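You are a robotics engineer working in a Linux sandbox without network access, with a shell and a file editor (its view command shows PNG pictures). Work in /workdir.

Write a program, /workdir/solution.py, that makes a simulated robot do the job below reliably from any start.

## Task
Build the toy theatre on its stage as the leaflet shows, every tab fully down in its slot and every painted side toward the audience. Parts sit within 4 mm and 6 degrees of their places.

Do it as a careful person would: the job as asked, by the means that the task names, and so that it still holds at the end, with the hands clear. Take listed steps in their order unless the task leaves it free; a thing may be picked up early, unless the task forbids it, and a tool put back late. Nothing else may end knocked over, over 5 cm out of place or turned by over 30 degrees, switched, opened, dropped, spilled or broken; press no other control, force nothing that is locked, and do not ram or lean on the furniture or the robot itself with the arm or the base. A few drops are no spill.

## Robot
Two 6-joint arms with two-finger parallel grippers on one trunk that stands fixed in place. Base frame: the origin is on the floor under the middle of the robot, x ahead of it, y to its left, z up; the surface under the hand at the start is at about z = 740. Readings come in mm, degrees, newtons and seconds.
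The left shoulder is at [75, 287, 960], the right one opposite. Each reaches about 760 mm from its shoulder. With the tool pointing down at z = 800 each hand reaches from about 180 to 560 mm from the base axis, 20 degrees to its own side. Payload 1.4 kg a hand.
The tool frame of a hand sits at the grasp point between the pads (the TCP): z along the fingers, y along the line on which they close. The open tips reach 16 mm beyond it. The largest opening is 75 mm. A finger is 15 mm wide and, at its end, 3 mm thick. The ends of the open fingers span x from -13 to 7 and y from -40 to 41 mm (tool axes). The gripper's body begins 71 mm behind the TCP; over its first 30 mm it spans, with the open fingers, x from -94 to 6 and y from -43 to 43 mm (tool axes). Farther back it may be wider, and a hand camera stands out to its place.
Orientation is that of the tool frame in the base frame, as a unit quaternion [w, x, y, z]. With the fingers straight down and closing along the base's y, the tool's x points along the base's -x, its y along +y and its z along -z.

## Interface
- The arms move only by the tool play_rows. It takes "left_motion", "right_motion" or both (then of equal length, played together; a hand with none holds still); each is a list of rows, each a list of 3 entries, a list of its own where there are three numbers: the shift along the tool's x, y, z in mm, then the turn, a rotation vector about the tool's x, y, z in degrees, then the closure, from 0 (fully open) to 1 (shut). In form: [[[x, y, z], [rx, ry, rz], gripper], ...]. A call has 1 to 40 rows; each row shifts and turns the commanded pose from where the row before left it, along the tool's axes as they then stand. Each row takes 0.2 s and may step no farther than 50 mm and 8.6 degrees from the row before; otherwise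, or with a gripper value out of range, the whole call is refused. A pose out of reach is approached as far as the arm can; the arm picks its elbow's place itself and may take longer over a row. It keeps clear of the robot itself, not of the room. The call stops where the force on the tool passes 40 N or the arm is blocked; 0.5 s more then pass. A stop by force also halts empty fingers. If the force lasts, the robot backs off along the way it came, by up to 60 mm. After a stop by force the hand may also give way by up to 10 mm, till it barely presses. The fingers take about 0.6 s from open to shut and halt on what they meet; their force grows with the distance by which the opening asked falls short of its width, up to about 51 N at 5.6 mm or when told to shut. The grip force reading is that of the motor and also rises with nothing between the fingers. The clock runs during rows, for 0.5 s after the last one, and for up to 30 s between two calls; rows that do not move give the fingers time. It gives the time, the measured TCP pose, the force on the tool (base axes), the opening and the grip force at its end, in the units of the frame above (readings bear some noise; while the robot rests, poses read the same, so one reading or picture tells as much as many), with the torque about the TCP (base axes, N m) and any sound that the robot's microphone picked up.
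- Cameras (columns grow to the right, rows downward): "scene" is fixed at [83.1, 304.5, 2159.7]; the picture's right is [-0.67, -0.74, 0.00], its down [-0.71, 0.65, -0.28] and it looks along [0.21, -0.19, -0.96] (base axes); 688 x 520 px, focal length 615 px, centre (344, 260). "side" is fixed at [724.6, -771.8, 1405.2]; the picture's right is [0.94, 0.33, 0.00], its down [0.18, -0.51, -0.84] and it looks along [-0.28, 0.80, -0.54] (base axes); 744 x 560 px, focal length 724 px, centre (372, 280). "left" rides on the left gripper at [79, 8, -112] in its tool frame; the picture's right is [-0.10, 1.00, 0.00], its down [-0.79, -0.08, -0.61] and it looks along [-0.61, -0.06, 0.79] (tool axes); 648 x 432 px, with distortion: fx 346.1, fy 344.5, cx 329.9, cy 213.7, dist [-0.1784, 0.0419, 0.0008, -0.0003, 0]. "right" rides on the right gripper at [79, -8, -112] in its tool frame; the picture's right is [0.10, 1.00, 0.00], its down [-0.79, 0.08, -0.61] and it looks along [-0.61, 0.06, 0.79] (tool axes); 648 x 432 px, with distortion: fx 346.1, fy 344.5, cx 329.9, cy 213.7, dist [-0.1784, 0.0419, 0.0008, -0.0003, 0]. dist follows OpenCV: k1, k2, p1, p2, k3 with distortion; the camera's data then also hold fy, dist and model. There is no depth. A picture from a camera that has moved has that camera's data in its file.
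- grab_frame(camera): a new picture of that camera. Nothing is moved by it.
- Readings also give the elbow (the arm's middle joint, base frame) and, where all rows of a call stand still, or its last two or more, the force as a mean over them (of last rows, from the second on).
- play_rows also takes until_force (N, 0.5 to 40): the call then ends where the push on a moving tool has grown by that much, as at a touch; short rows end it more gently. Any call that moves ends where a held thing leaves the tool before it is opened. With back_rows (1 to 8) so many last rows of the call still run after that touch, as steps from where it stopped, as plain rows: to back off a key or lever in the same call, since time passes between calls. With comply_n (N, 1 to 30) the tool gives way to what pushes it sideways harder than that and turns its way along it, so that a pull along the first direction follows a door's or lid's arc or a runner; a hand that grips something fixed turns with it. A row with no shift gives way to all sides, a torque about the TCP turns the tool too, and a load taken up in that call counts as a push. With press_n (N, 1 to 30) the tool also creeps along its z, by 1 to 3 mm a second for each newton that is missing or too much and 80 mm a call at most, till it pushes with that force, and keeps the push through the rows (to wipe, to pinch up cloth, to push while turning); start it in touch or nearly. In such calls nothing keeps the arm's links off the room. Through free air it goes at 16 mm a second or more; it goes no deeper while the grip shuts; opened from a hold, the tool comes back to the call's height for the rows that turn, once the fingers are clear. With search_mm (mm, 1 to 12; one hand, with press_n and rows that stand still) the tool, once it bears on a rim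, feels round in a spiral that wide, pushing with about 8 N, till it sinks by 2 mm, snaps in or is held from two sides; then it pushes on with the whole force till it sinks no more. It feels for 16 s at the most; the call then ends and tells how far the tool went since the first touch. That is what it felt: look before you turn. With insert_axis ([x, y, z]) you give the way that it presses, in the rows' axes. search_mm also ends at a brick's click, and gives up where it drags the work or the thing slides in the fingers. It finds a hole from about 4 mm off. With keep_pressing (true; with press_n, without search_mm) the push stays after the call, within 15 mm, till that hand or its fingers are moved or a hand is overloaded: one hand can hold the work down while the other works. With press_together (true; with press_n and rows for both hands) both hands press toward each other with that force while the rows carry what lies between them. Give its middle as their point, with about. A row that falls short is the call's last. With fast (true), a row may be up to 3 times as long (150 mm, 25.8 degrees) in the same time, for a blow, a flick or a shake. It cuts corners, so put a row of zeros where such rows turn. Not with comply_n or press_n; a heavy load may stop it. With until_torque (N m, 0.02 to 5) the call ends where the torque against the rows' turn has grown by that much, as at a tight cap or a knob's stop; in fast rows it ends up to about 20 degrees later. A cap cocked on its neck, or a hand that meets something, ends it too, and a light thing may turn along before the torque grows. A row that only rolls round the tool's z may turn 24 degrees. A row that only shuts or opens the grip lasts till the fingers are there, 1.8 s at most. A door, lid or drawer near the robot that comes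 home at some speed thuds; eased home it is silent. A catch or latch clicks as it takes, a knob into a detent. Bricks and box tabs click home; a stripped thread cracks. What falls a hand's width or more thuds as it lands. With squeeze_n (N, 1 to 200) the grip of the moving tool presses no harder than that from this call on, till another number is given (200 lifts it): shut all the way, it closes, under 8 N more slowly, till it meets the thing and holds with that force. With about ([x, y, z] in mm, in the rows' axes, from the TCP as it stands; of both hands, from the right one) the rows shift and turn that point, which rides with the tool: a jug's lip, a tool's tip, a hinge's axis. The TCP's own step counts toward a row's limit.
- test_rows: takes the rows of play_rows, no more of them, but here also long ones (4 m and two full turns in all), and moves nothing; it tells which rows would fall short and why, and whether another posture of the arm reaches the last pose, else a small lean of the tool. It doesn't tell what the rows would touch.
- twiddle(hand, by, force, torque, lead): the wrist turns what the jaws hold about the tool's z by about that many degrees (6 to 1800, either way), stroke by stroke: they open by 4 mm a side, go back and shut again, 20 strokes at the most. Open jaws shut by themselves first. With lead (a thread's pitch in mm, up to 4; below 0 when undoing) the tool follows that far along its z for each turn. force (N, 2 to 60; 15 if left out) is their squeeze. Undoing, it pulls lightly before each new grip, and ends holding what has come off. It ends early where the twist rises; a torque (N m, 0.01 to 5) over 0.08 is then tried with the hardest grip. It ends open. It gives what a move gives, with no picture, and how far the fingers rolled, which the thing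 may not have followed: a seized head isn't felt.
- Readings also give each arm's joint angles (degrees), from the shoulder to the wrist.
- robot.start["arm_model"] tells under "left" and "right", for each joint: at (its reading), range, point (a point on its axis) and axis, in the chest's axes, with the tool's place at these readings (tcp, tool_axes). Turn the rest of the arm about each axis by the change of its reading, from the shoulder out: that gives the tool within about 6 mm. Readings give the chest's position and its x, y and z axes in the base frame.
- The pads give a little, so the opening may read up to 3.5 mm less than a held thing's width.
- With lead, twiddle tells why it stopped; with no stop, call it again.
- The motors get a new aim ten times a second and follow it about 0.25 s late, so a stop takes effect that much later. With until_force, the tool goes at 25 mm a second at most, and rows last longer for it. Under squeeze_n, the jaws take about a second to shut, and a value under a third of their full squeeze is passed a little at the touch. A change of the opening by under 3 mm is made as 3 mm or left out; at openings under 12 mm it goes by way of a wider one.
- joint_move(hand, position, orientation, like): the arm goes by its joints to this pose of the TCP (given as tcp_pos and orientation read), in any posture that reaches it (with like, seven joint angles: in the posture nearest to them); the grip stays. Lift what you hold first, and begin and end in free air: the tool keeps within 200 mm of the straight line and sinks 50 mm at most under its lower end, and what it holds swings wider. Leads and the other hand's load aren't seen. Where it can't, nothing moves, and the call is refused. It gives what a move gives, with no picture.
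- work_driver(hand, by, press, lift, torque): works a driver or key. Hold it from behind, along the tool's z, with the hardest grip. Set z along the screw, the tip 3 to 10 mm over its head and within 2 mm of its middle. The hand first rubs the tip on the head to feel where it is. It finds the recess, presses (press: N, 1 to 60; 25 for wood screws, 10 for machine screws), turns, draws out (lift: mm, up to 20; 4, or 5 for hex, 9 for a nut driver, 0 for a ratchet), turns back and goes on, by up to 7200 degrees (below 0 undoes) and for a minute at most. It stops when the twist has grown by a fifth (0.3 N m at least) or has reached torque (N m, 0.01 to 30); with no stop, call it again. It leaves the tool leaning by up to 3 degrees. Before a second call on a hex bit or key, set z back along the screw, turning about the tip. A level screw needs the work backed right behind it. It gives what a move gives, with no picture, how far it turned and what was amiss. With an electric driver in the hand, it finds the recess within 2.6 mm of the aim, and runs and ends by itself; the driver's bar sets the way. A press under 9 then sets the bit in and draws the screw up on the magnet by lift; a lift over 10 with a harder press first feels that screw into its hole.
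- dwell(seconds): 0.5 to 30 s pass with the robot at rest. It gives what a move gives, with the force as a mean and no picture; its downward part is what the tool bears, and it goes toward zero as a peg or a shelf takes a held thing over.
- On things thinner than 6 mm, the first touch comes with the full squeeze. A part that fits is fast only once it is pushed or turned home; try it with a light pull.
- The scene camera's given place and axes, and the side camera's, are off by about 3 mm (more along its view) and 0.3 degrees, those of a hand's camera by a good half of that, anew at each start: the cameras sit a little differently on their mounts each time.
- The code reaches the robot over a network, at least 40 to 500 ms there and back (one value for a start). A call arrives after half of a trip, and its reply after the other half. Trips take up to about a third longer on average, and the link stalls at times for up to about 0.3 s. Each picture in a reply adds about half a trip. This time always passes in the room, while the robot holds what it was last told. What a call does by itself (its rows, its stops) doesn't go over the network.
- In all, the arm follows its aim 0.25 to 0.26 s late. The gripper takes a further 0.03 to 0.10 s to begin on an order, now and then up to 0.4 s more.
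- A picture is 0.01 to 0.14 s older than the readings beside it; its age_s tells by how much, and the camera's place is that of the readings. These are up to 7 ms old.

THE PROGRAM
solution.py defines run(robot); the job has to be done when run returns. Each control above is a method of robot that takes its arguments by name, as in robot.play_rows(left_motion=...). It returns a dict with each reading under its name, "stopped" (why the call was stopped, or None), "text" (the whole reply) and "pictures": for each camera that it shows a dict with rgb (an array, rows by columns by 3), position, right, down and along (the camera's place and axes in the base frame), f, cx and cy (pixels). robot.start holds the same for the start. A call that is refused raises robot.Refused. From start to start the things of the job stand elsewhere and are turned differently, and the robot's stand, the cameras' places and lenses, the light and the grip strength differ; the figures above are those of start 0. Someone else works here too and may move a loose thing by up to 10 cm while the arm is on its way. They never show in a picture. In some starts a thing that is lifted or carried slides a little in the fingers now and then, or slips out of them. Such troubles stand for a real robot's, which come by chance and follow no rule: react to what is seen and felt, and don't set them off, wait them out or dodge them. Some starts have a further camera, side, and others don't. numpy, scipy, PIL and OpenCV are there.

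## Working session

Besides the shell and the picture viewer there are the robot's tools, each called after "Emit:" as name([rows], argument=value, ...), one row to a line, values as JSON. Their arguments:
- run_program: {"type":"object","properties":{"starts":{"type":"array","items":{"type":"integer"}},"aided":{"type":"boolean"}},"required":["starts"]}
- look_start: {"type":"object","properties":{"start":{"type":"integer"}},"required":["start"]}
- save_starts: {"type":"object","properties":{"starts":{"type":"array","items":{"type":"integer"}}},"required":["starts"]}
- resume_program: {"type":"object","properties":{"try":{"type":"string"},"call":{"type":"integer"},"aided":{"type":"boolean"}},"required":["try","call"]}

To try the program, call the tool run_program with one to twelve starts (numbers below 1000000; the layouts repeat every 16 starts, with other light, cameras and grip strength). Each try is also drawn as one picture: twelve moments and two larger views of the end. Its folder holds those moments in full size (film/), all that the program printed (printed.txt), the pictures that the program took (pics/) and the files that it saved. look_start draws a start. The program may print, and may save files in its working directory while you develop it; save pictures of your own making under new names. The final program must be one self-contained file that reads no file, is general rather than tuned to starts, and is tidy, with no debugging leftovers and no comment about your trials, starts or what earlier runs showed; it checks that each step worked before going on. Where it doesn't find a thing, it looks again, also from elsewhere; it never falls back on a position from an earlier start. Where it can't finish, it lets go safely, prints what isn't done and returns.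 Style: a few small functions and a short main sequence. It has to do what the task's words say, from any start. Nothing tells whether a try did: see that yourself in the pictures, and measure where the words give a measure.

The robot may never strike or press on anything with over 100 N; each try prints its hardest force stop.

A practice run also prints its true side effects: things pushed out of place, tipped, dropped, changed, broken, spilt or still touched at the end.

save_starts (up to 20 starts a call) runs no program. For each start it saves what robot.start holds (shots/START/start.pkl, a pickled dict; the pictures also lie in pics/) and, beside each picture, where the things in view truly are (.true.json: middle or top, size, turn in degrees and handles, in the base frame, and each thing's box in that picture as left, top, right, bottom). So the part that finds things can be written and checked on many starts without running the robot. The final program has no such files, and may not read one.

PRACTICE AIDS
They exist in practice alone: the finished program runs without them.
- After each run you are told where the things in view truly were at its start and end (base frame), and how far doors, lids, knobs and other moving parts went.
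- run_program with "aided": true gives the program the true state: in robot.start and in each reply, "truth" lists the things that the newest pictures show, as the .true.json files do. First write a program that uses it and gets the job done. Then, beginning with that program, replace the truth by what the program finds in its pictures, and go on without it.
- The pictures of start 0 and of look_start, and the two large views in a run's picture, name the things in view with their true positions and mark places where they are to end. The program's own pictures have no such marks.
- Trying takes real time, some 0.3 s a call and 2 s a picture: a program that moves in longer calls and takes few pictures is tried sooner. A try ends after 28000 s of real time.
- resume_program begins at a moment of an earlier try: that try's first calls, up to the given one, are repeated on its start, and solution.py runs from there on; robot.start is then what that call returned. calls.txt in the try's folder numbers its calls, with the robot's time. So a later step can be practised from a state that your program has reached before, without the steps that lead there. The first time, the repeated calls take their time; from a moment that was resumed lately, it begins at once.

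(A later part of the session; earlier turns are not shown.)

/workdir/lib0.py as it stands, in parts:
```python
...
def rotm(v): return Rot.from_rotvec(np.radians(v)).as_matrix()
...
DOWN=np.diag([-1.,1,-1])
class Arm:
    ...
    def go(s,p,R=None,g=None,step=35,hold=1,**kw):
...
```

View /workdir/v/left.png

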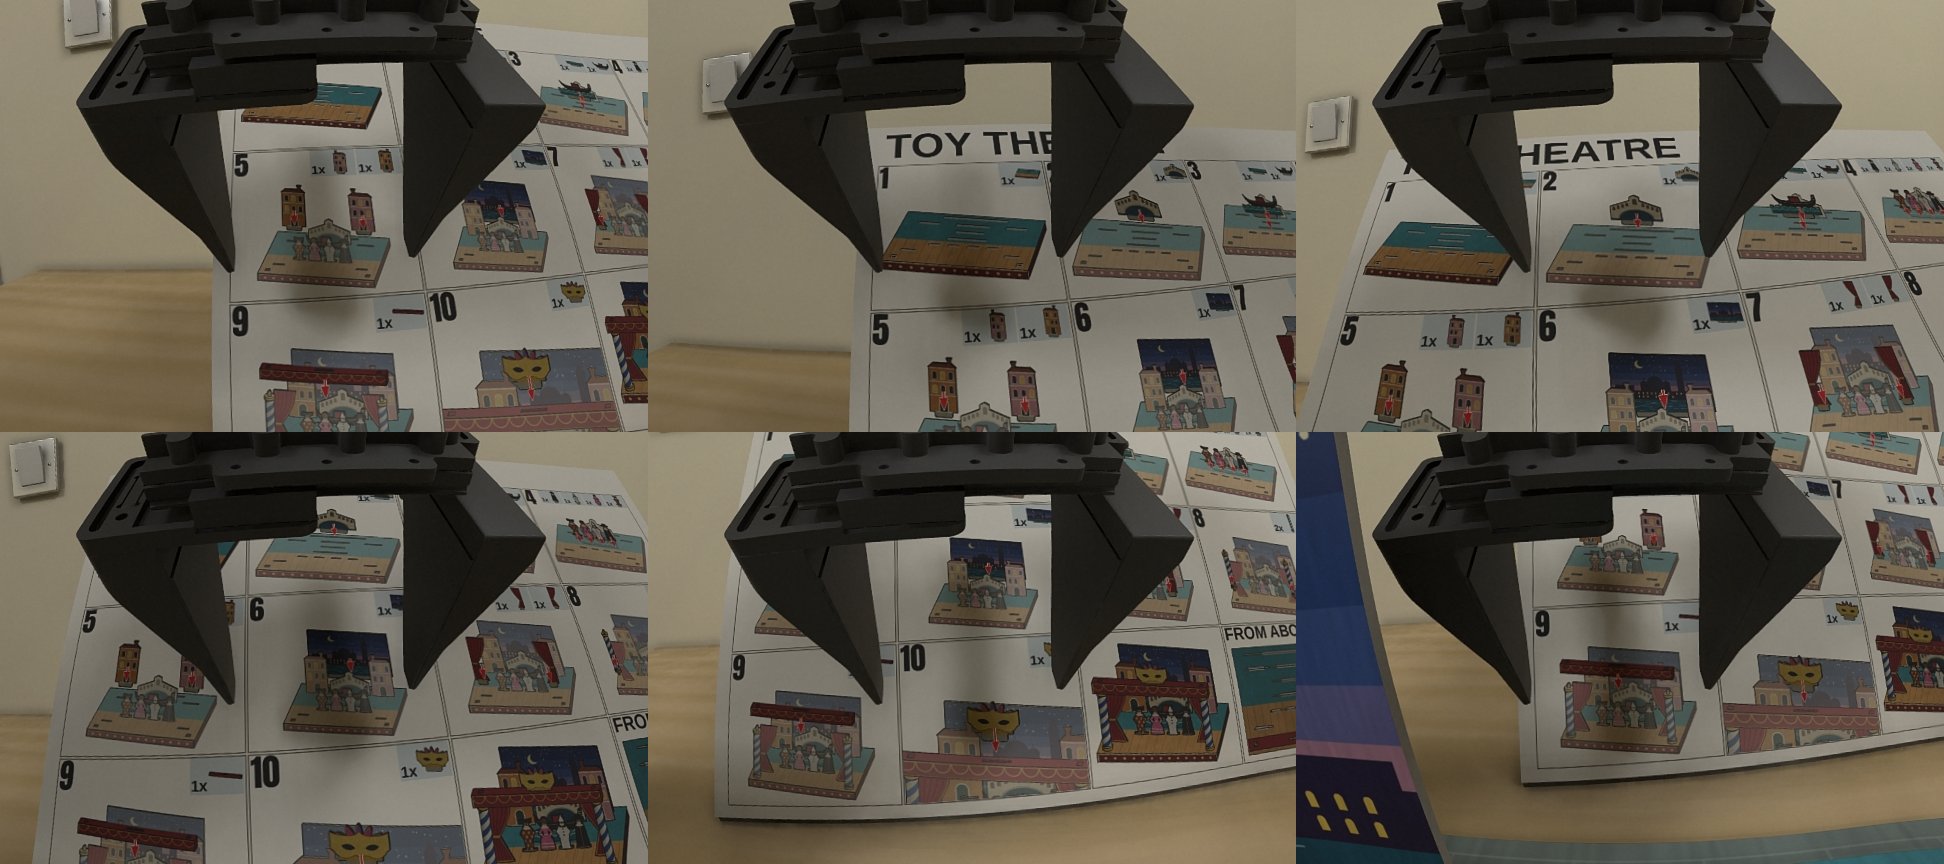

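View /workdir/v/right.png

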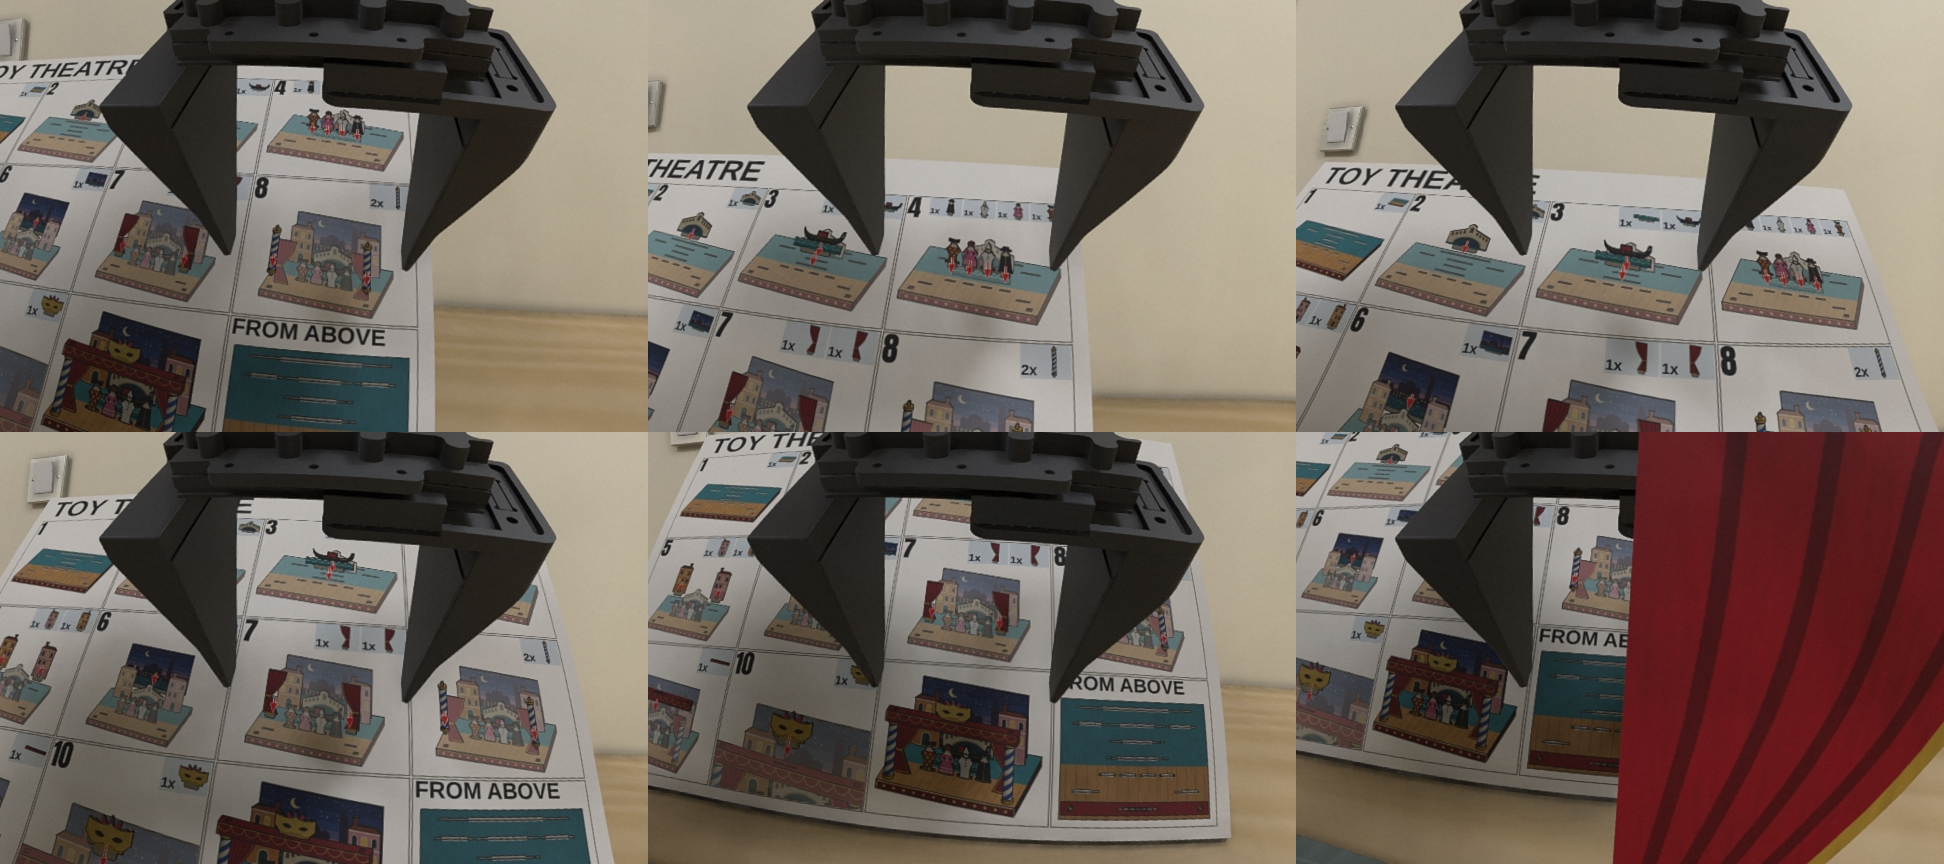

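```bash
cd /workdir; python3 -c "
import cv2,numpy as np
g=lambda n:cv2.imread(f'runs/004_start13/pics/{n}.png')[::-1,::-1]
def z(im,x,y,w=200,h=170,s=4):
    a=cv2.resize(im[y:y+h,x:x+w],None,fx=s,fy=s,interpolation=cv2.INTER_LANCZOS4); return cv2.convertScaleAbs(a,alpha=1.5)
cv2.imwrite('v/a.png',np.vstack([np.hstack([z(g('025_right'),235,180),z(g('031_right'),210,225)]),np.hstack([z(g('027_right'),230,175),z(g('031_right'),400,235)])]))
"
```

```text
(no output)
```

View /workdir/v/a.png

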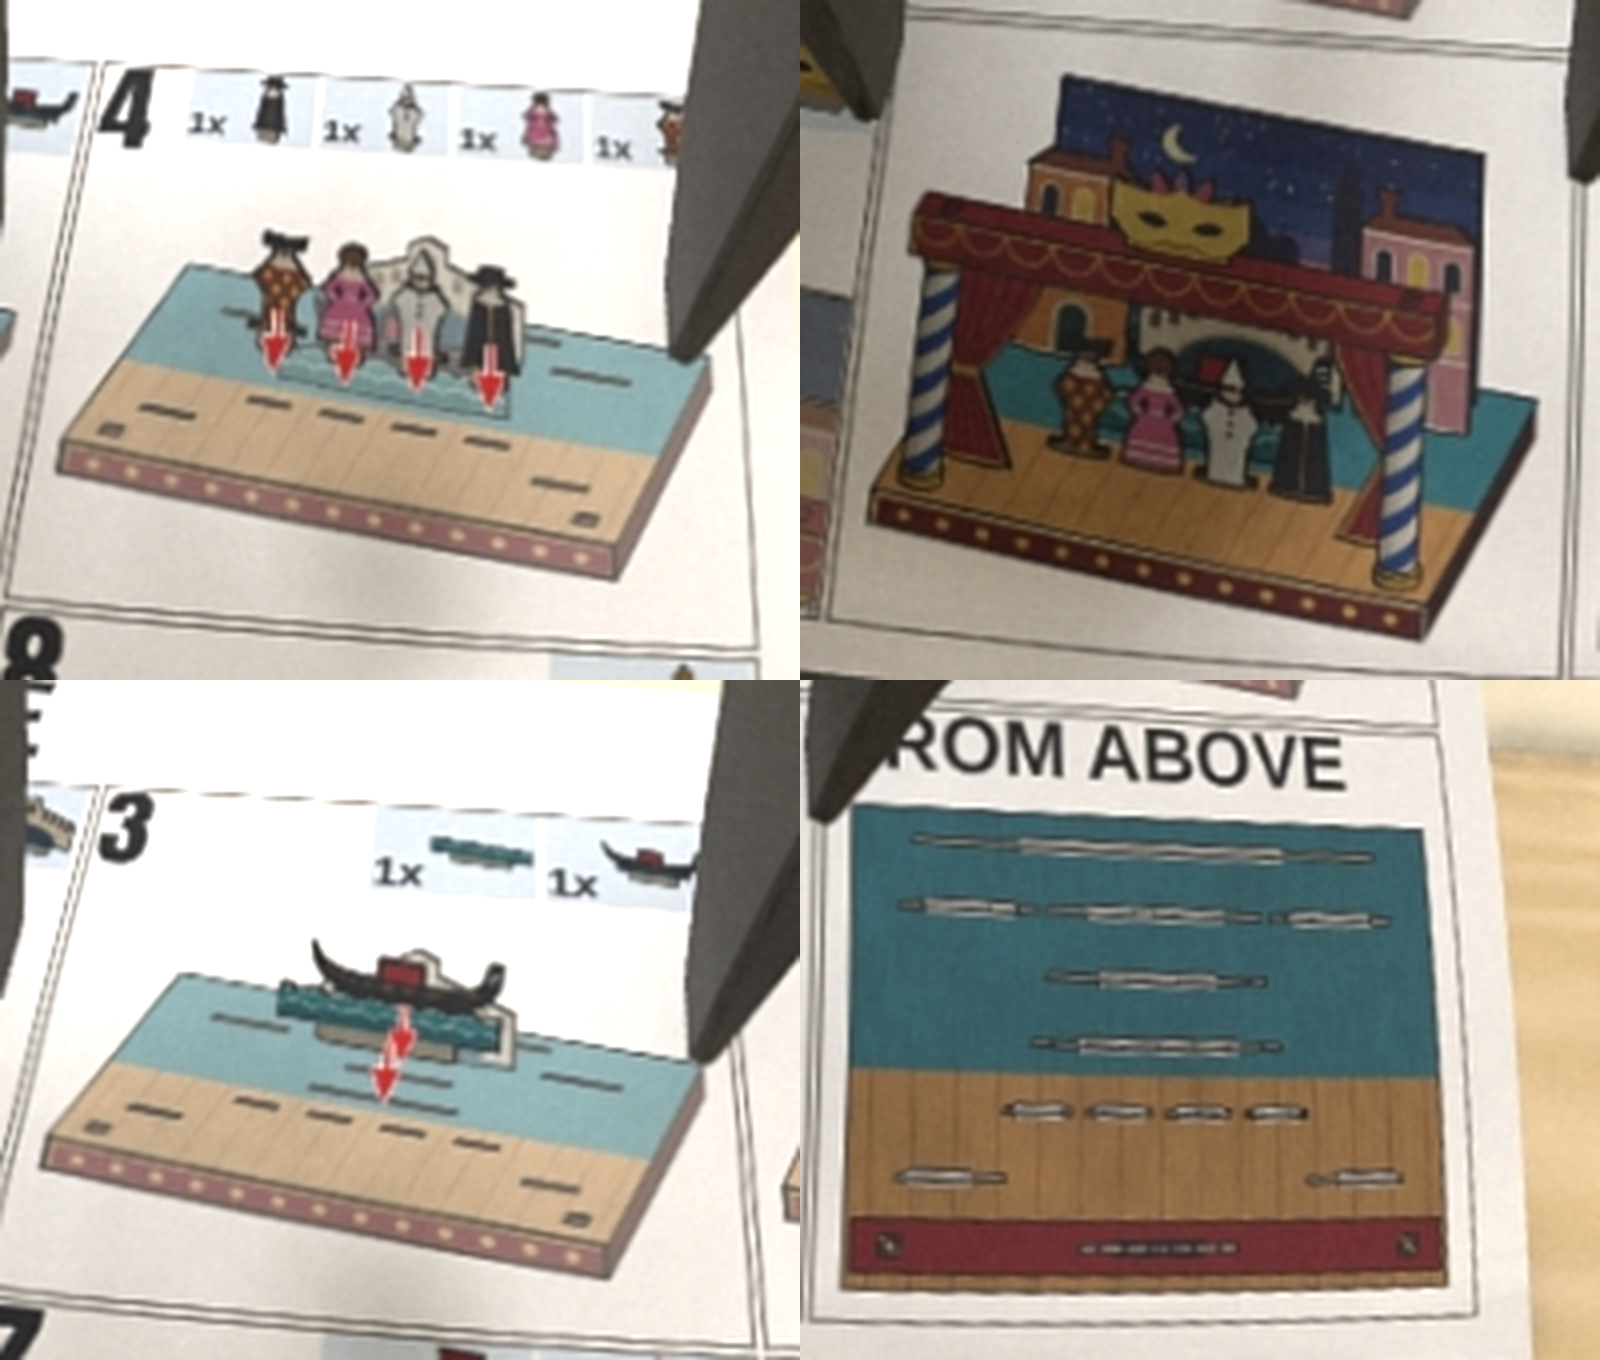

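```bash
cd /workdir
cat lib0.py > solution.py; cat >> solution.py <<'E'
def run(robot):
    L=Arm(robot,'left');Rr=Arm(robot,'right')
    S=np.array([431,18,0.]); log=[]
    def shot(A,p,R,g=0):
        A.go(S+p,R,g)
        r=robot.grab_frame(camera=A.name)
        log.append(dict(name=A.name,cp=A.cp,cR=A.cR,r={k:v for k,v in A.r.items() if k!='pictures'},pic=r['pictures'][A.name]))
    Rr.go([300,-380,1000]);
    for A,s in ((L,1),(Rr,-1)):
        roll=rotm([0,0,-90*s])@DOWN; anti=rotm([0,0,90*s])@DOWN
        shot(A,[-40,0,950],rotm([0,15,0])@DOWN)
        shot(A,[-30,0,900],rotm([0,15,0])@DOWN)
        shot(A,[20,0,850],rotm([0,10,0])@DOWN)
        shot(A,[-130,0,850],rotm([0,0,0])@DOWN)
        shot(A,[-100,0,900],rotm([0,-20,0])@DOWN)
        shot(A,[0,0,940],rotm([0,0,-45*s])@DOWN)
        shot(A,[0,0,940],roll,0.8)
        shot(A,[0,0,860],roll,0.8)
        shot(A,[55,0,830],roll,0.8)
        shot(A,[-30,0,830],roll,0.8)
        shot(A,[-56,90*s,930],roll,0.8)
        shot(A,[-56,-90*s,930],roll,0.8)
        shot(A,[0,0,930],rotm([-30*s,0,0])@roll,0.8)
        shot(A,[-80,230*s,930],roll,0.8)
        shot(A,[30,260*s,945],roll,0.8)
        shot(A,[0,280*s,960],DOWN)
        shot(A,[-100,280*s,940],DOWN)
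        shot(A,[-40,280*s,945],rotm([0,-25,0])@DOWN)
        shot(A,[-120,280*s,880],rotm([0,-25,0])@DOWN)
        shot(A,[-110,220*s,860],rotm([0,-20,0])@DOWN)
        shot(A,[-110,340*s,860],rotm([0,-20,0])@DOWN)
        A.go([300,380*s,1000],DOWN)
    pickle.dump((dict(robot.start),log),open('log.pkl','wb'))
E
```

```text
(no output)
```

Emit:
run_program(starts=[13])

```text
start 13: the program ran to its end; ended at 83 s after 87 calls; force stops 0; side effects: none; picture: runs/005_start13/film.png
truly, at the start (base frame, mm): toy stage middle [431.0, 18.0, 760.0], turned -91.0 degrees; cream bridge middle [411.0, 351.0, 795.0], turned -91.0 degrees; black gondola middle [354.0, 249.0, 781.0], turned -91.0 degrees; teal wave strip middle [300.0, 344.0, 771.0], turned -91.0 degrees; red harlequin figure middle [346.0, -291.0, 791.0], turned -91.0 degrees; pink lady figure middle [345.0, -347.0, 791.0], turned -91.0 degrees; white clown figure middle [348.0, -179.0, 794.0], turned -91.0 degrees; black doctor figure middle [347.0, -235.0, 792.0], turned -91.0 degrees; orange house middle [464.0, 230.0, 822.0], turned -91.0 degrees; pink house middle [465.0, 320.0, 822.0], turned -91.0 degrees; blue backdrop middle [522.0, 299.0, 829.0], turned -91.0 degrees; left red curtain middle [512.0, -195.0, 822.0], turned -91.0 degrees; right red curtain middle [511.0, -275.0, 822.0], turned -91.0 degrees; gold mask crest middle [291.0, -262.0, 784.0], turned -91.0 degrees; striped column middle [456.0, -309.0, 829.0], turned -91.0 degrees; striped column middle [455.0, -356.0, 829.0], turned -91.0 degrees
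truly, at the end (base frame, mm): toy stage middle [431.0, 18.0, 760.0], turned -91.0 degrees; cream bridge middle [411.0, 351.0, 795.0], turned -91.0 degrees; black gondola middle [354.0, 249.0, 781.0], turned -91.0 degrees; teal wave strip middle [300.0, 344.0, 771.0], turned -91.0 degrees; red harlequin figure middle [346.0, -291.0, 791.0], turned -91.0 degrees; pink lady figure middle [345.0, -347.0, 791.0], turned -91.0 degrees; white clown figure middle [348.0, -179.0, 794.0], turned -91.0 degrees; black doctor figure middle [347.0, -235.0, 792.0], turned -91.0 degrees; orange house middle [464.0, 230.0, 822.0], turned -91.0 degrees; pink house middle [465.0, 320.0, 822.0], turned -91.0 degrees; blue backdrop middle [522.0, 299.0, 829.0], turned -91.0 degrees; left red curtain middle [512.0, -195.0, 822.0], turned -91.0 degrees; right red curtain middle [511.0, -275.0, 822.0], turned -91.0 degrees; gold mask crest middle [291.0, -262.0, 784.0], turned -91.0 degrees; striped column middle [456.0, -309.0, 829.0], turned -91.0 degrees; striped column middle [455.0, -356.0, 829.0], turned -91.0 degrees
md [431.  18. 940.] err [ -33.4 -155.9   18.6] [-0.2 -5.3 -0.7] f [5.5 3.5 1.8] w 15.1 j [32.6, 23.6, 0.0, 81.1, 71.0, 93.1, -56.8] None [] 55.8
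right cmd [431.  18. 860.] err [ -26.5 -153.8   27.5] [ 0.5 -6.5 -0.3] f [0.3 0.7 1.4] w 15.1 j [32.4, 26.2, 0.0, 93.7, 54.4, 93.1, -57.4] None [] 57.3
right cmd [486.  18. 830.] err [ -25.  -155.1   30.4] [-0.1 -6.2 -0.1] f [-7.  -3.6 -0.4] w 15.1 j [28.4, 38.8, 0.0, 80.2, 55.6, 93.0, -61.7] None [] 58.6
right cmd [401.  18. 830.] err [ -21.3 -155.3   17.5] [-0.1 -5.3  0.5] f [4.2 2.6 0.3] w 15.1 j [34.2, 26.0, 0.0, 103.7, 46.0, 93.0, -56.3] None [] 60.2
right cmd [375. -72. 930.] err [ -31.6 -153.8   15.1] [-0.2 -6.  -0.1] f [-1.   2.3 -1.7] w 15.1 j [24.1, 3.3, 0.0, 109.5, 61.8, 92.7, -66.0] None [] 61.9
right cmd [375. 108. 930.] err [ -35.6 -156.5   17.2] [ 0.7 -5.4  0.4] f [-2.7 -4.7 -2. ] w 15.1 j [48.1, 26.2, 0.0, 79.8, 69.8, 93.6, -42.4] None [] 64.0
right cmd [431.  18. 930.] err [ -32.8 -157.    18.9] [-0.6 -5.1 -0.3] f [2.6 0.8 0.5] w 15.1 j [20.0, 11.7, 0.0, 99.4, 53.2, 64.3, -67.5] None [] 66.0
right cmd [ 351. -212.  930.] err [ -29.6 -153.1   14.4] [ 0.3 -6.   0. ] f [2.1 1.7 1.5] w 15.1 j [-5.2, -6.9, 0.0, 119.4, 61.6, 89.0, -95.1] None [] 68.3
right cmd [ 461. -242.  945.] err [ -37.1 -153.4   25.7] [ 0.1 -5.9  0.1] f [-5.5  1.8 -2.3] w 15.1 j [-8.5, 15.5, 0.0, 89.2, 69.4, 89.0, -98.5] None [] 70.0
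right cmd [ 431. -262.  960.] err [ -36.6 -154.1   23. ] [-0.3 -5.8  0.8] f [-3.1  1.4 -1.3] w 74.9 j [-17.6, 22.4, 0.0, 76.3, 75.7, 88.6, -18.3] None [] 73.5
right cmd [ 331. -262.  940.] err [ -33.1 -156.1   12.7] [-0.6 -5.3 -0.2] f [ 3.8 -0.5  2.1] w 74.9 j [-23.6, 3.0, 0.0, 107.0, 64.9, 88.3, -23.3] None [] 75.1
right cmd [ 391. -262.  945.] err [ -33.3 -155.9   19.2] [-0.4 -5.   0.4] f [ 4.3 -1.   1.1] w 74.9 j [-24.9, -5.8, 0.0, 115.7, 42.4, 78.0, -22.4] None [] 76.8
right cmd [ 311. -262.  880.] err [ -26.6 -155.    12.4] [-0.2 -5.3 -0.3] f [ 3.3 -1.   1.4] w 74.9 j [-33.1, -16.7, 0.0, 141.0, 29.5, 74.2, -29.2] None [] 78.4
right cmd [ 321. -202.  860.] err [ -23.3 -155.6   16.1] [ 0.3 -6.2  0.9] f [-0.6 -0.9  3. ] w 74.9 j [-16.1, -15.3, 0.0, 143.2, 26.9, 82.4, -15.1] None [] 79.7
right cmd [ 321. -322.  860.] err [ -26.7 -154.4   11. ] [-0.2 -5.5 -0. ] f [-1.7  3.6 -0.2] w 74.9 j [-40.9, -0.4, 0.0, 131.2, 29.3, 73.8, -38.1] None [] 81.5
right cmd [ 300. -380. 1000.] err [ -38.4 -150.4    8.8] [ 0.3 -6.3 -0.2] f [-2.6  4.8 -2.7] w 74.9 j [-45.5, 10.8, 0.0, 85.3, 79.8, 85.3, -45.2] None [] 83.4
```

```bash
cd /workdir; cut -c1-175 runs/005_start13/printed.txt | head -31; ls runs/005_start13; python3 -c "
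import cv2,numpy as np,pickle
st,log=pickle.load(open('runs/005_start13/log.pkl','rb'))
ims=[l['pic']['rgb'][::-1,::-1,::-1] for l in log]
cv2.imwrite('v/a.png',np.vstack([np.hstack([ims[i] for i in r]) for r in ((0,1,2),(3,6,7),(13,14,15),(17,18,19))]))
"
```

```text
right cmd [ 300. -380. 1000.] err [-1.2  1.8 -0.5] [ 0.1 -0.5 -0.3] f [-3.2  1.3 -0.6] w 74.9 j [-15.4, 5.3, 0.0, 94.7, 80.6, 90.1, -15.4] None [] 2.4
left cmd [391.  18. 950.] err [-38.1  52.2  12.2] [-0.6 -8.3 -0.3] f [-6.2  4.9 -1.9] w 74.9 j [32.7, 36.9, 0.0, 61.2, 87.2, 85.9, 32.1] None [] 3.6
left cmd [401.  18. 900.] err [-33.9  48.   18.5] [-0.7 -8.3  0.1] f [ 2.3 -2.9  2.6] w 74.9 j [32.1, 40.5, 0.0, 65.2, 79.6, 85.9, 31.9] None [] 4.9
left cmd [451.  18. 850.] err [-29.8  47.2  24.5] [-0.9 -7.3  0.2] f [-7.3  2.7  0.2] w 74.9 j [29.3, 50.9, 0.0, 56.2, 75.0, 87.9, 29.4] None [] 6.4
left cmd [301.  18. 850.] err [-25.1  50.6  -2.4] [-0.3 -6.7 -0.1] f [ 3.2 -2.1 -1.4] w 74.9 j [43.8, 18.5, 0.0, 113.3, 43.2, 94.5, 43.5] None [] 8.4
left cmd [331.  18. 900.] err [-32.2  50.    1.1] [ 0.  -6.9 -0.2] f [ 2.4 -3.5  0. ] w 74.9 j [48.9, 5.7, 0.0, 117.3, 38.5, 109.9, 45.3] None [] 9.9
left cmd [431.  18. 940.] err [-40.4  49.2  18.2] [-0.7 -8.  -0. ] f [-9.3  5.7 -4.7] w 74.9 j [37.8, 34.0, 0.0, 64.8, 74.4, 94.4, -7.5] None [] 12.4
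left cmd [431.  18. 940.] err [-37.9  50.7  11. ] [ 0.1 -6.9  0.6] f [ 3.9 -2.7 -0.6] w 14.8 j [41.3, 31.7, 0.0, 70.9, 72.3, 94.6, -48.3] None [] 14.8
left cmd [431.  18. 860.] err [-28.8  45.8  23.3] [-1.  -8.3  0.2] f [ 2.4 -3.8  1.9] w 14.8 j [41.0, 34.0, 0.0, 82.7, 56.4, 94.6, -49.0] None [] 16.3
left cmd [486.  18. 830.] err [-25.7  46.4  28.8] [-0.6 -8.6  0.2] f [-7.3  4.3 -0.8] w 14.8 j [36.5, 46.0, 0.0, 68.4, 58.4, 94.6, -53.6] None [] 17.6
left cmd [401.  18. 830.] err [-23.1  49.3   9. ] [ 0.  -7.  -0.4] f [ 3.8 -2.5 -0.8] w 14.8 j [42.9, 34.1, 0.0, 93.2, 47.5, 94.7, -47.7] None [] 19.2
left cmd [375. 108. 930.] err [-33.7  47.    7.7] [-0.2 -8.1  0.1] f [ 3.5 -4.4  0.3] w 14.8 j [36.2, 9.3, 0.0, 104.6, 59.4, 94.7, -53.9] None [] 20.9
left cmd [375. -72. 930.] err [-36.9  50.7  11.6] [-1.2 -7.5 -0.3] f [-3.5  6.5 -2.6] w 14.8 j [54.7, 38.5, 0.0, 62.0, 74.2, 95.4, -35.9] None [] 23.0
left cmd [431.  18. 930.] err [-37.5  50.   12.1] [ 0.4 -7.1  0.2] f [ 1.1 -0.8 -0.3] w 14.8 j [31.0, 15.1, 0.0, 97.6, 45.5, 68.4, -56.5] None [] 25.0
left cmd [351. 248. 930.] err [-33.6  47.6   3.5] [-1.1 -7.8 -0.1] f [ 3.2 -2.5  0.5] w 14.8 j [10.9, -8.3, 0.0, 123.3, 57.2, 90.4, -79.1] None [] 27.3
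left cmd [461. 278. 945.] err [-39.7  49.2  19.4] [-0.1 -7.9  0.1] f [-5.2 -1.2 -2.5] w 14.8 j [2.8, 12.4, 0.0, 94.9, 64.8, 90.3, -87.1] None [] 29.0
left cmd [431. 298. 960.] err [-40.7  48.5  12.3] [-0.2 -7.3 -0.7] f [-2.5 -0.6 -2.4] w 74.5 j [-7.6, 16.4, 0.0, 86.7, 69.7, 88.8, -8.2] None [] 32.5
left cmd [331. 298. 940.] err [-35.2  48.8   0.5] [-0.1 -6.8  0.2] f [ 4.4 -1.9  2.3] w 74.5 j [-10.3, -3.0, 0.0, 115.7, 60.6, 88.7, -10.0] None [] 34.1
left cmd [391. 298. 945.] err [-37.4  50.    8.3] [-0.1 -7.  -0.6] f [ 5.2 -1.3  2.7] w 74.5 j [-11.4, -13.3, 0.0, 125.3, 36.5, 83.6, -10.2] None [] 35.8
left cmd [311. 298. 880.] err [-27.1  49.   -0.3] [-0.5 -7.2  0.1] f [ 3.3 -0.5  2.2] w 74.5 j [-15.6, -25.6, 0.0, 150.5, 24.1, 81.4, -13.0] None [] 37.4
left cmd [321. 238. 860.] err [-31.4  49.8  -1.6] [-0.5 -6.8 -0.2] f [-3.4  1.  -0.5] w 74.5 j [3.0, -18.1, 0.0, 149.8, 21.5, 90.7, 2.6] None [] 38.7
left cmd [321. 358. 860.] err [-26.7  47.9  -0.7] [-0.2 -7.8  0.2] f [-2.7 -2.8 -1.4] w 74.5 j [-28.5, -10.3, 0.0, 143.9, 21.6, 77.0, -25.4] None [] 40.4
left cmd [ 300.  380. 1000.] err [-44.4  47.9  -5. ] [-0.9 -8.1  0. ] f [-2.4 -3.2 -4.3] w 74.5 j [-31.2, -6.1, 0.0, 106.0, 73.6, 85.1, -30.8] None [] 42.3
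right cmd [391.  18. 950.] err [ -36.  -157.3   19. ] [-0.1 -6.2  0.5] f [-5.8 -3.1 -3.2] w 74.9 j [23.9, 31.2, 0.0, 69.4, 87.5, 86.5, 23.2] None [] 44.5
right cmd [401.  18. 900.] err [ -30.6 -153.4   24.4] [ 0.1 -6.5  0.1] f [0.4 0.9 2.9] w 74.9 j [23.5, 35.0, 0.0, 73.5, 79.3, 86.6, 23.1] None [] 45.9
right cmd [451.  18. 850.] err [ -30.9 -153.6   27.5] [ 0.3 -5.4 -0.4] f [-7.2 -2.2 -0.9] w 74.9 j [21.4, 44.1, 0.0, 67.8, 72.3, 88.0, 21.6] None [] 47.4
right cmd [301.  18. 850.] err [ -24.2 -155.     8.2] [ 0.5 -4.8  0.3] f [4.4 1.  0. ] w 74.9 j [33.3, 10.3, 0.0, 121.4, 44.0, 92.3, 32.9] None [] 49.3
right cmd [331.  18. 900.] err [ -29.6 -154.8   11.8] [ 0.2 -5.1  0.3] f [3.3 1.3 0.4] w 74.9 j [37.7, -4.5, 0.0, 125.1, 39.0, 104.8, 34.7] None [] 50.9
right cmd [431.  18. 940.] err [ -36.8 -154.8   22.6] [-0.1 -6.3 -0. ] f [-5.8 -2.7 -3.6] w 74.9 j [29.3, 26.8, 0.0, 74.9, 73.0, 93.2, -15.8] None [] 53.5
right cmd [431.  18. 940.] err [ -33.4 -155.9   18.6] [-0.2 -5.3 -0.7] f [5.5 3.5 1.8] w 15.1 j [32.6, 23.6, 0.0, 81.1, 71.0, 93.1, -56.8] None [] 55.8
right cmd [431.  18. 860.] err [ -26.5 -153.8   27.5] [ 0.5 -6.5 -0.3] f [0.3 0.7 1.4] w 15.1 j [32.4, 26.2, 0.0, 93.7, 54.4, 93.1, -57.4] None [] 57.3
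calls.txt
film
film.png
log.pkl
pics
printed.txt
solution.py
```

View /workdir/v/a.png

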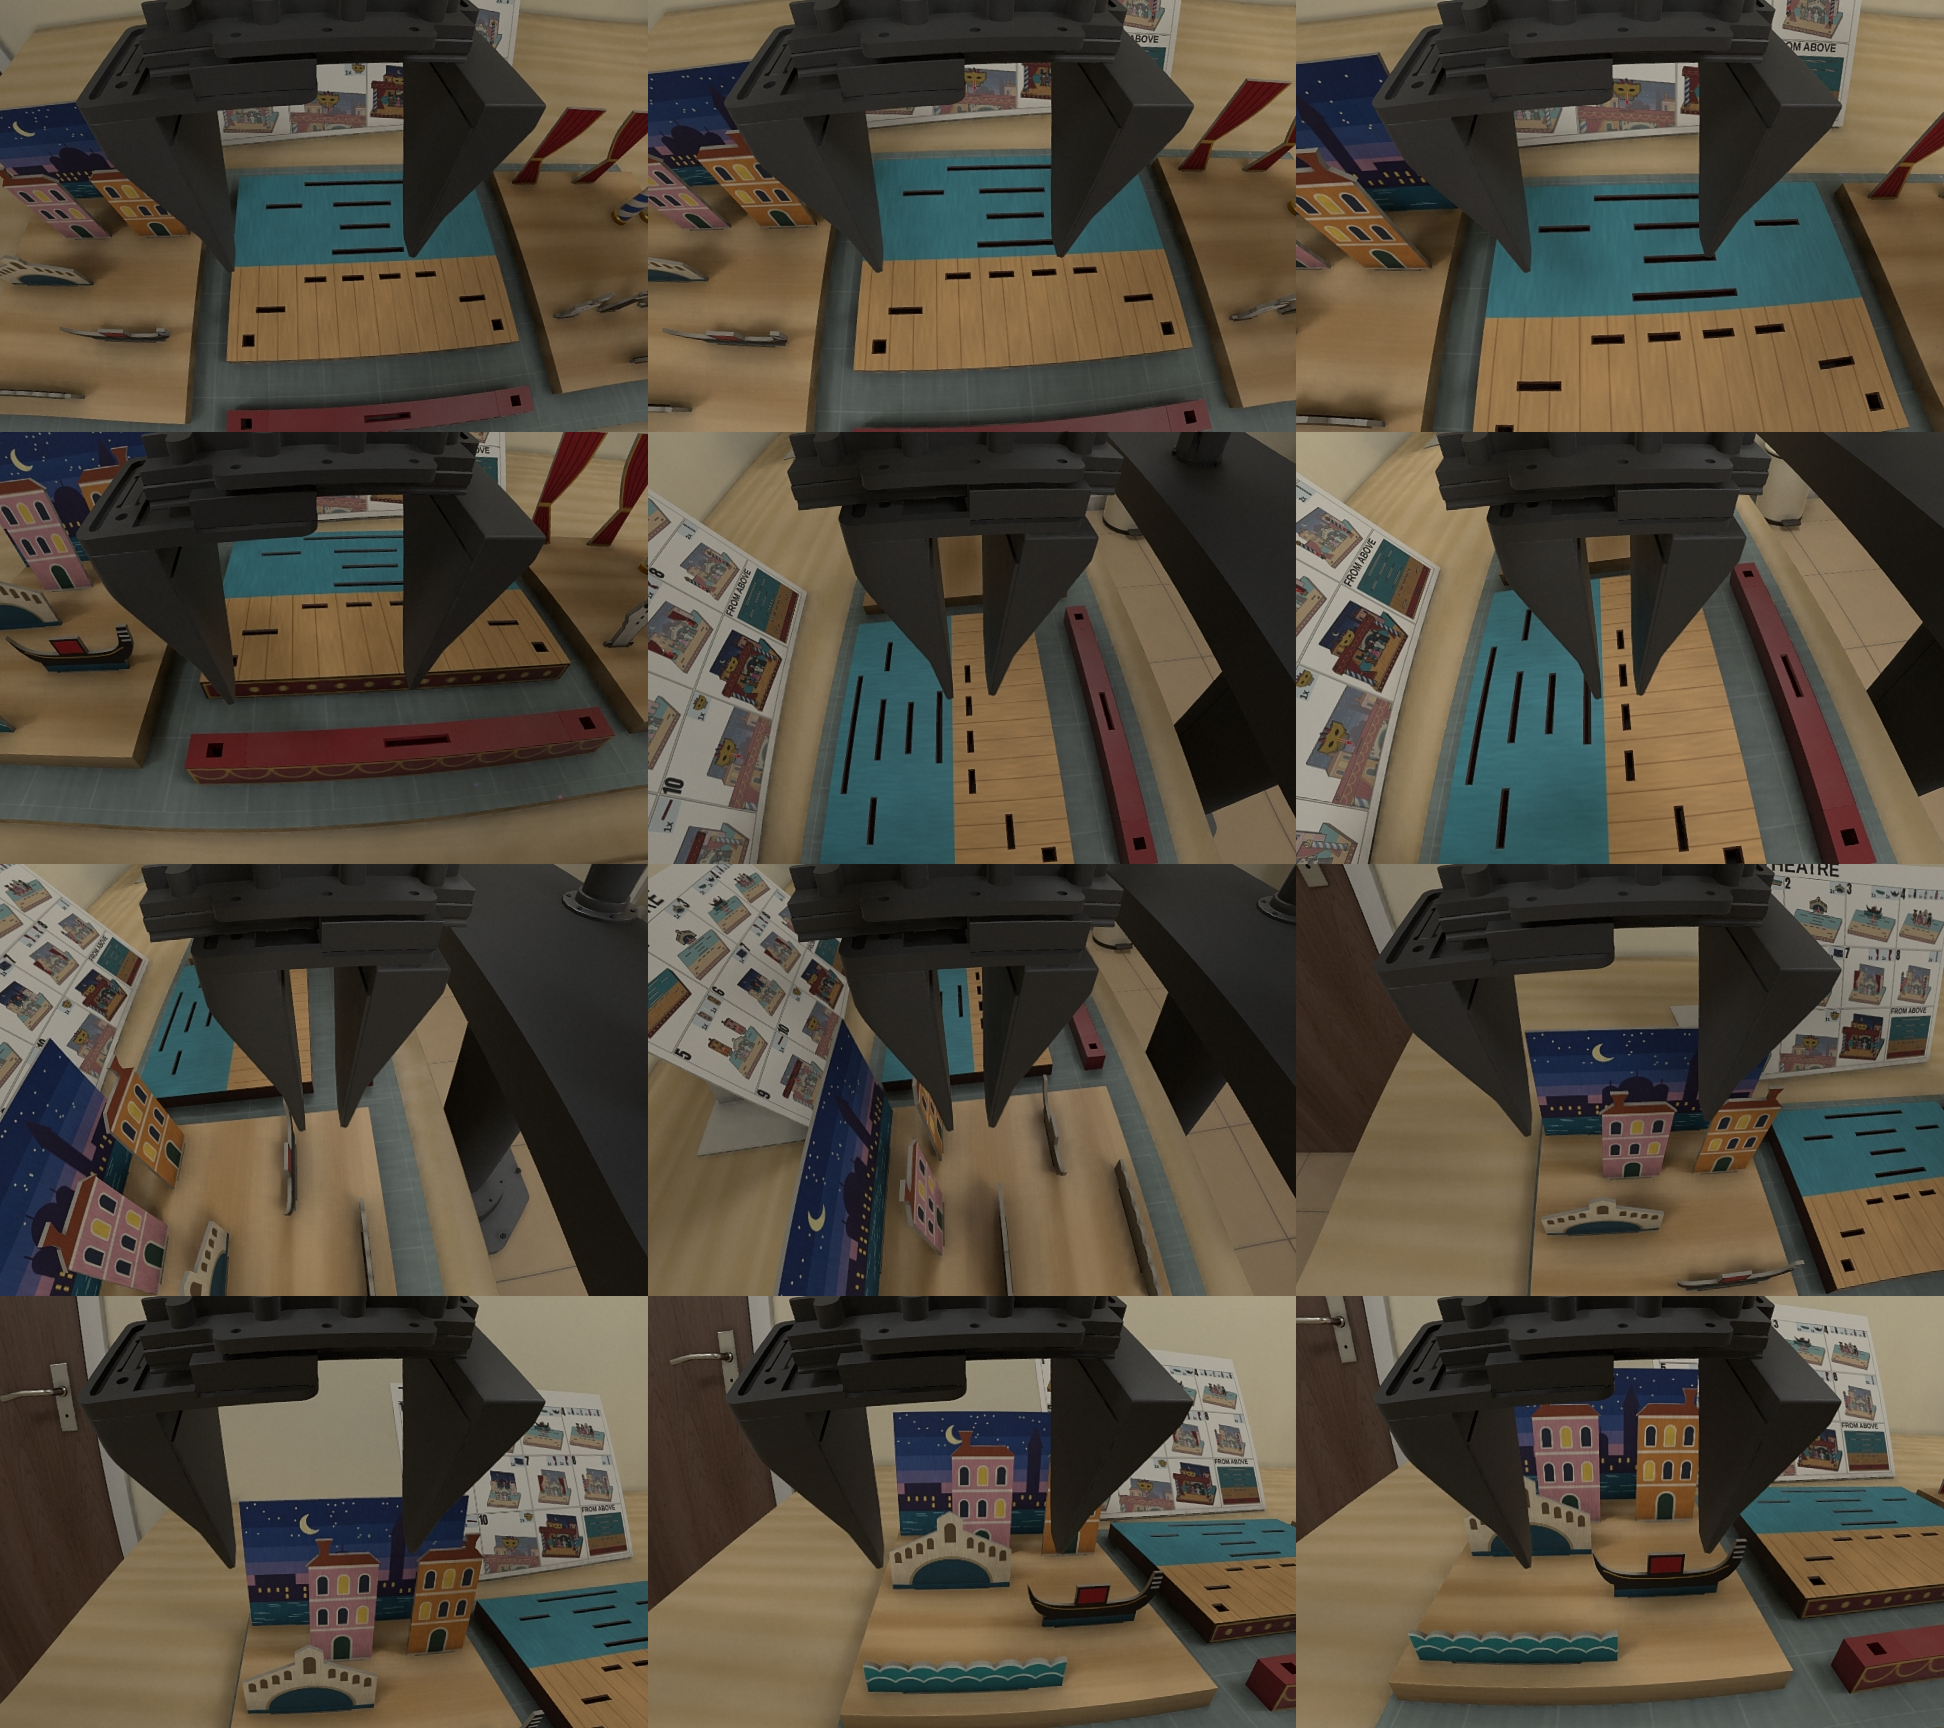

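```bash
cd /workdir; cat > t2.py <<'E'
import cv2,numpy as np,pickle
st,log=pickle.load(open('runs/005_start13/log.pkl','rb'))
ims=[l['pic']['rgb'][::-1,::-1,::-1] for l in log]
def z(im,x,y,w=200,h=120,s=4):
    a=cv2.resize(im[y:y+h,x:x+w],None,fx=s,fy=s,interpolation=cv2.INTER_CUBIC); return cv2.convertScaleAbs(a,alpha=1.8)
cv2.imwrite('v/a.png',np.vstack([np.hstack([z(ims[2],270,270),z(ims[3],370,260)]),np.hstack([z(ims[9],230,300),z(ims[3],170,260)])]))
cv2.imwrite('v/b.png',np.vstack([np.hstack([ims[21+i] for i in r]) for r in ((0,7,13),(14,15,16),(17,18,19))]))
E
python3 t2.py
```

```text
(no output)
```

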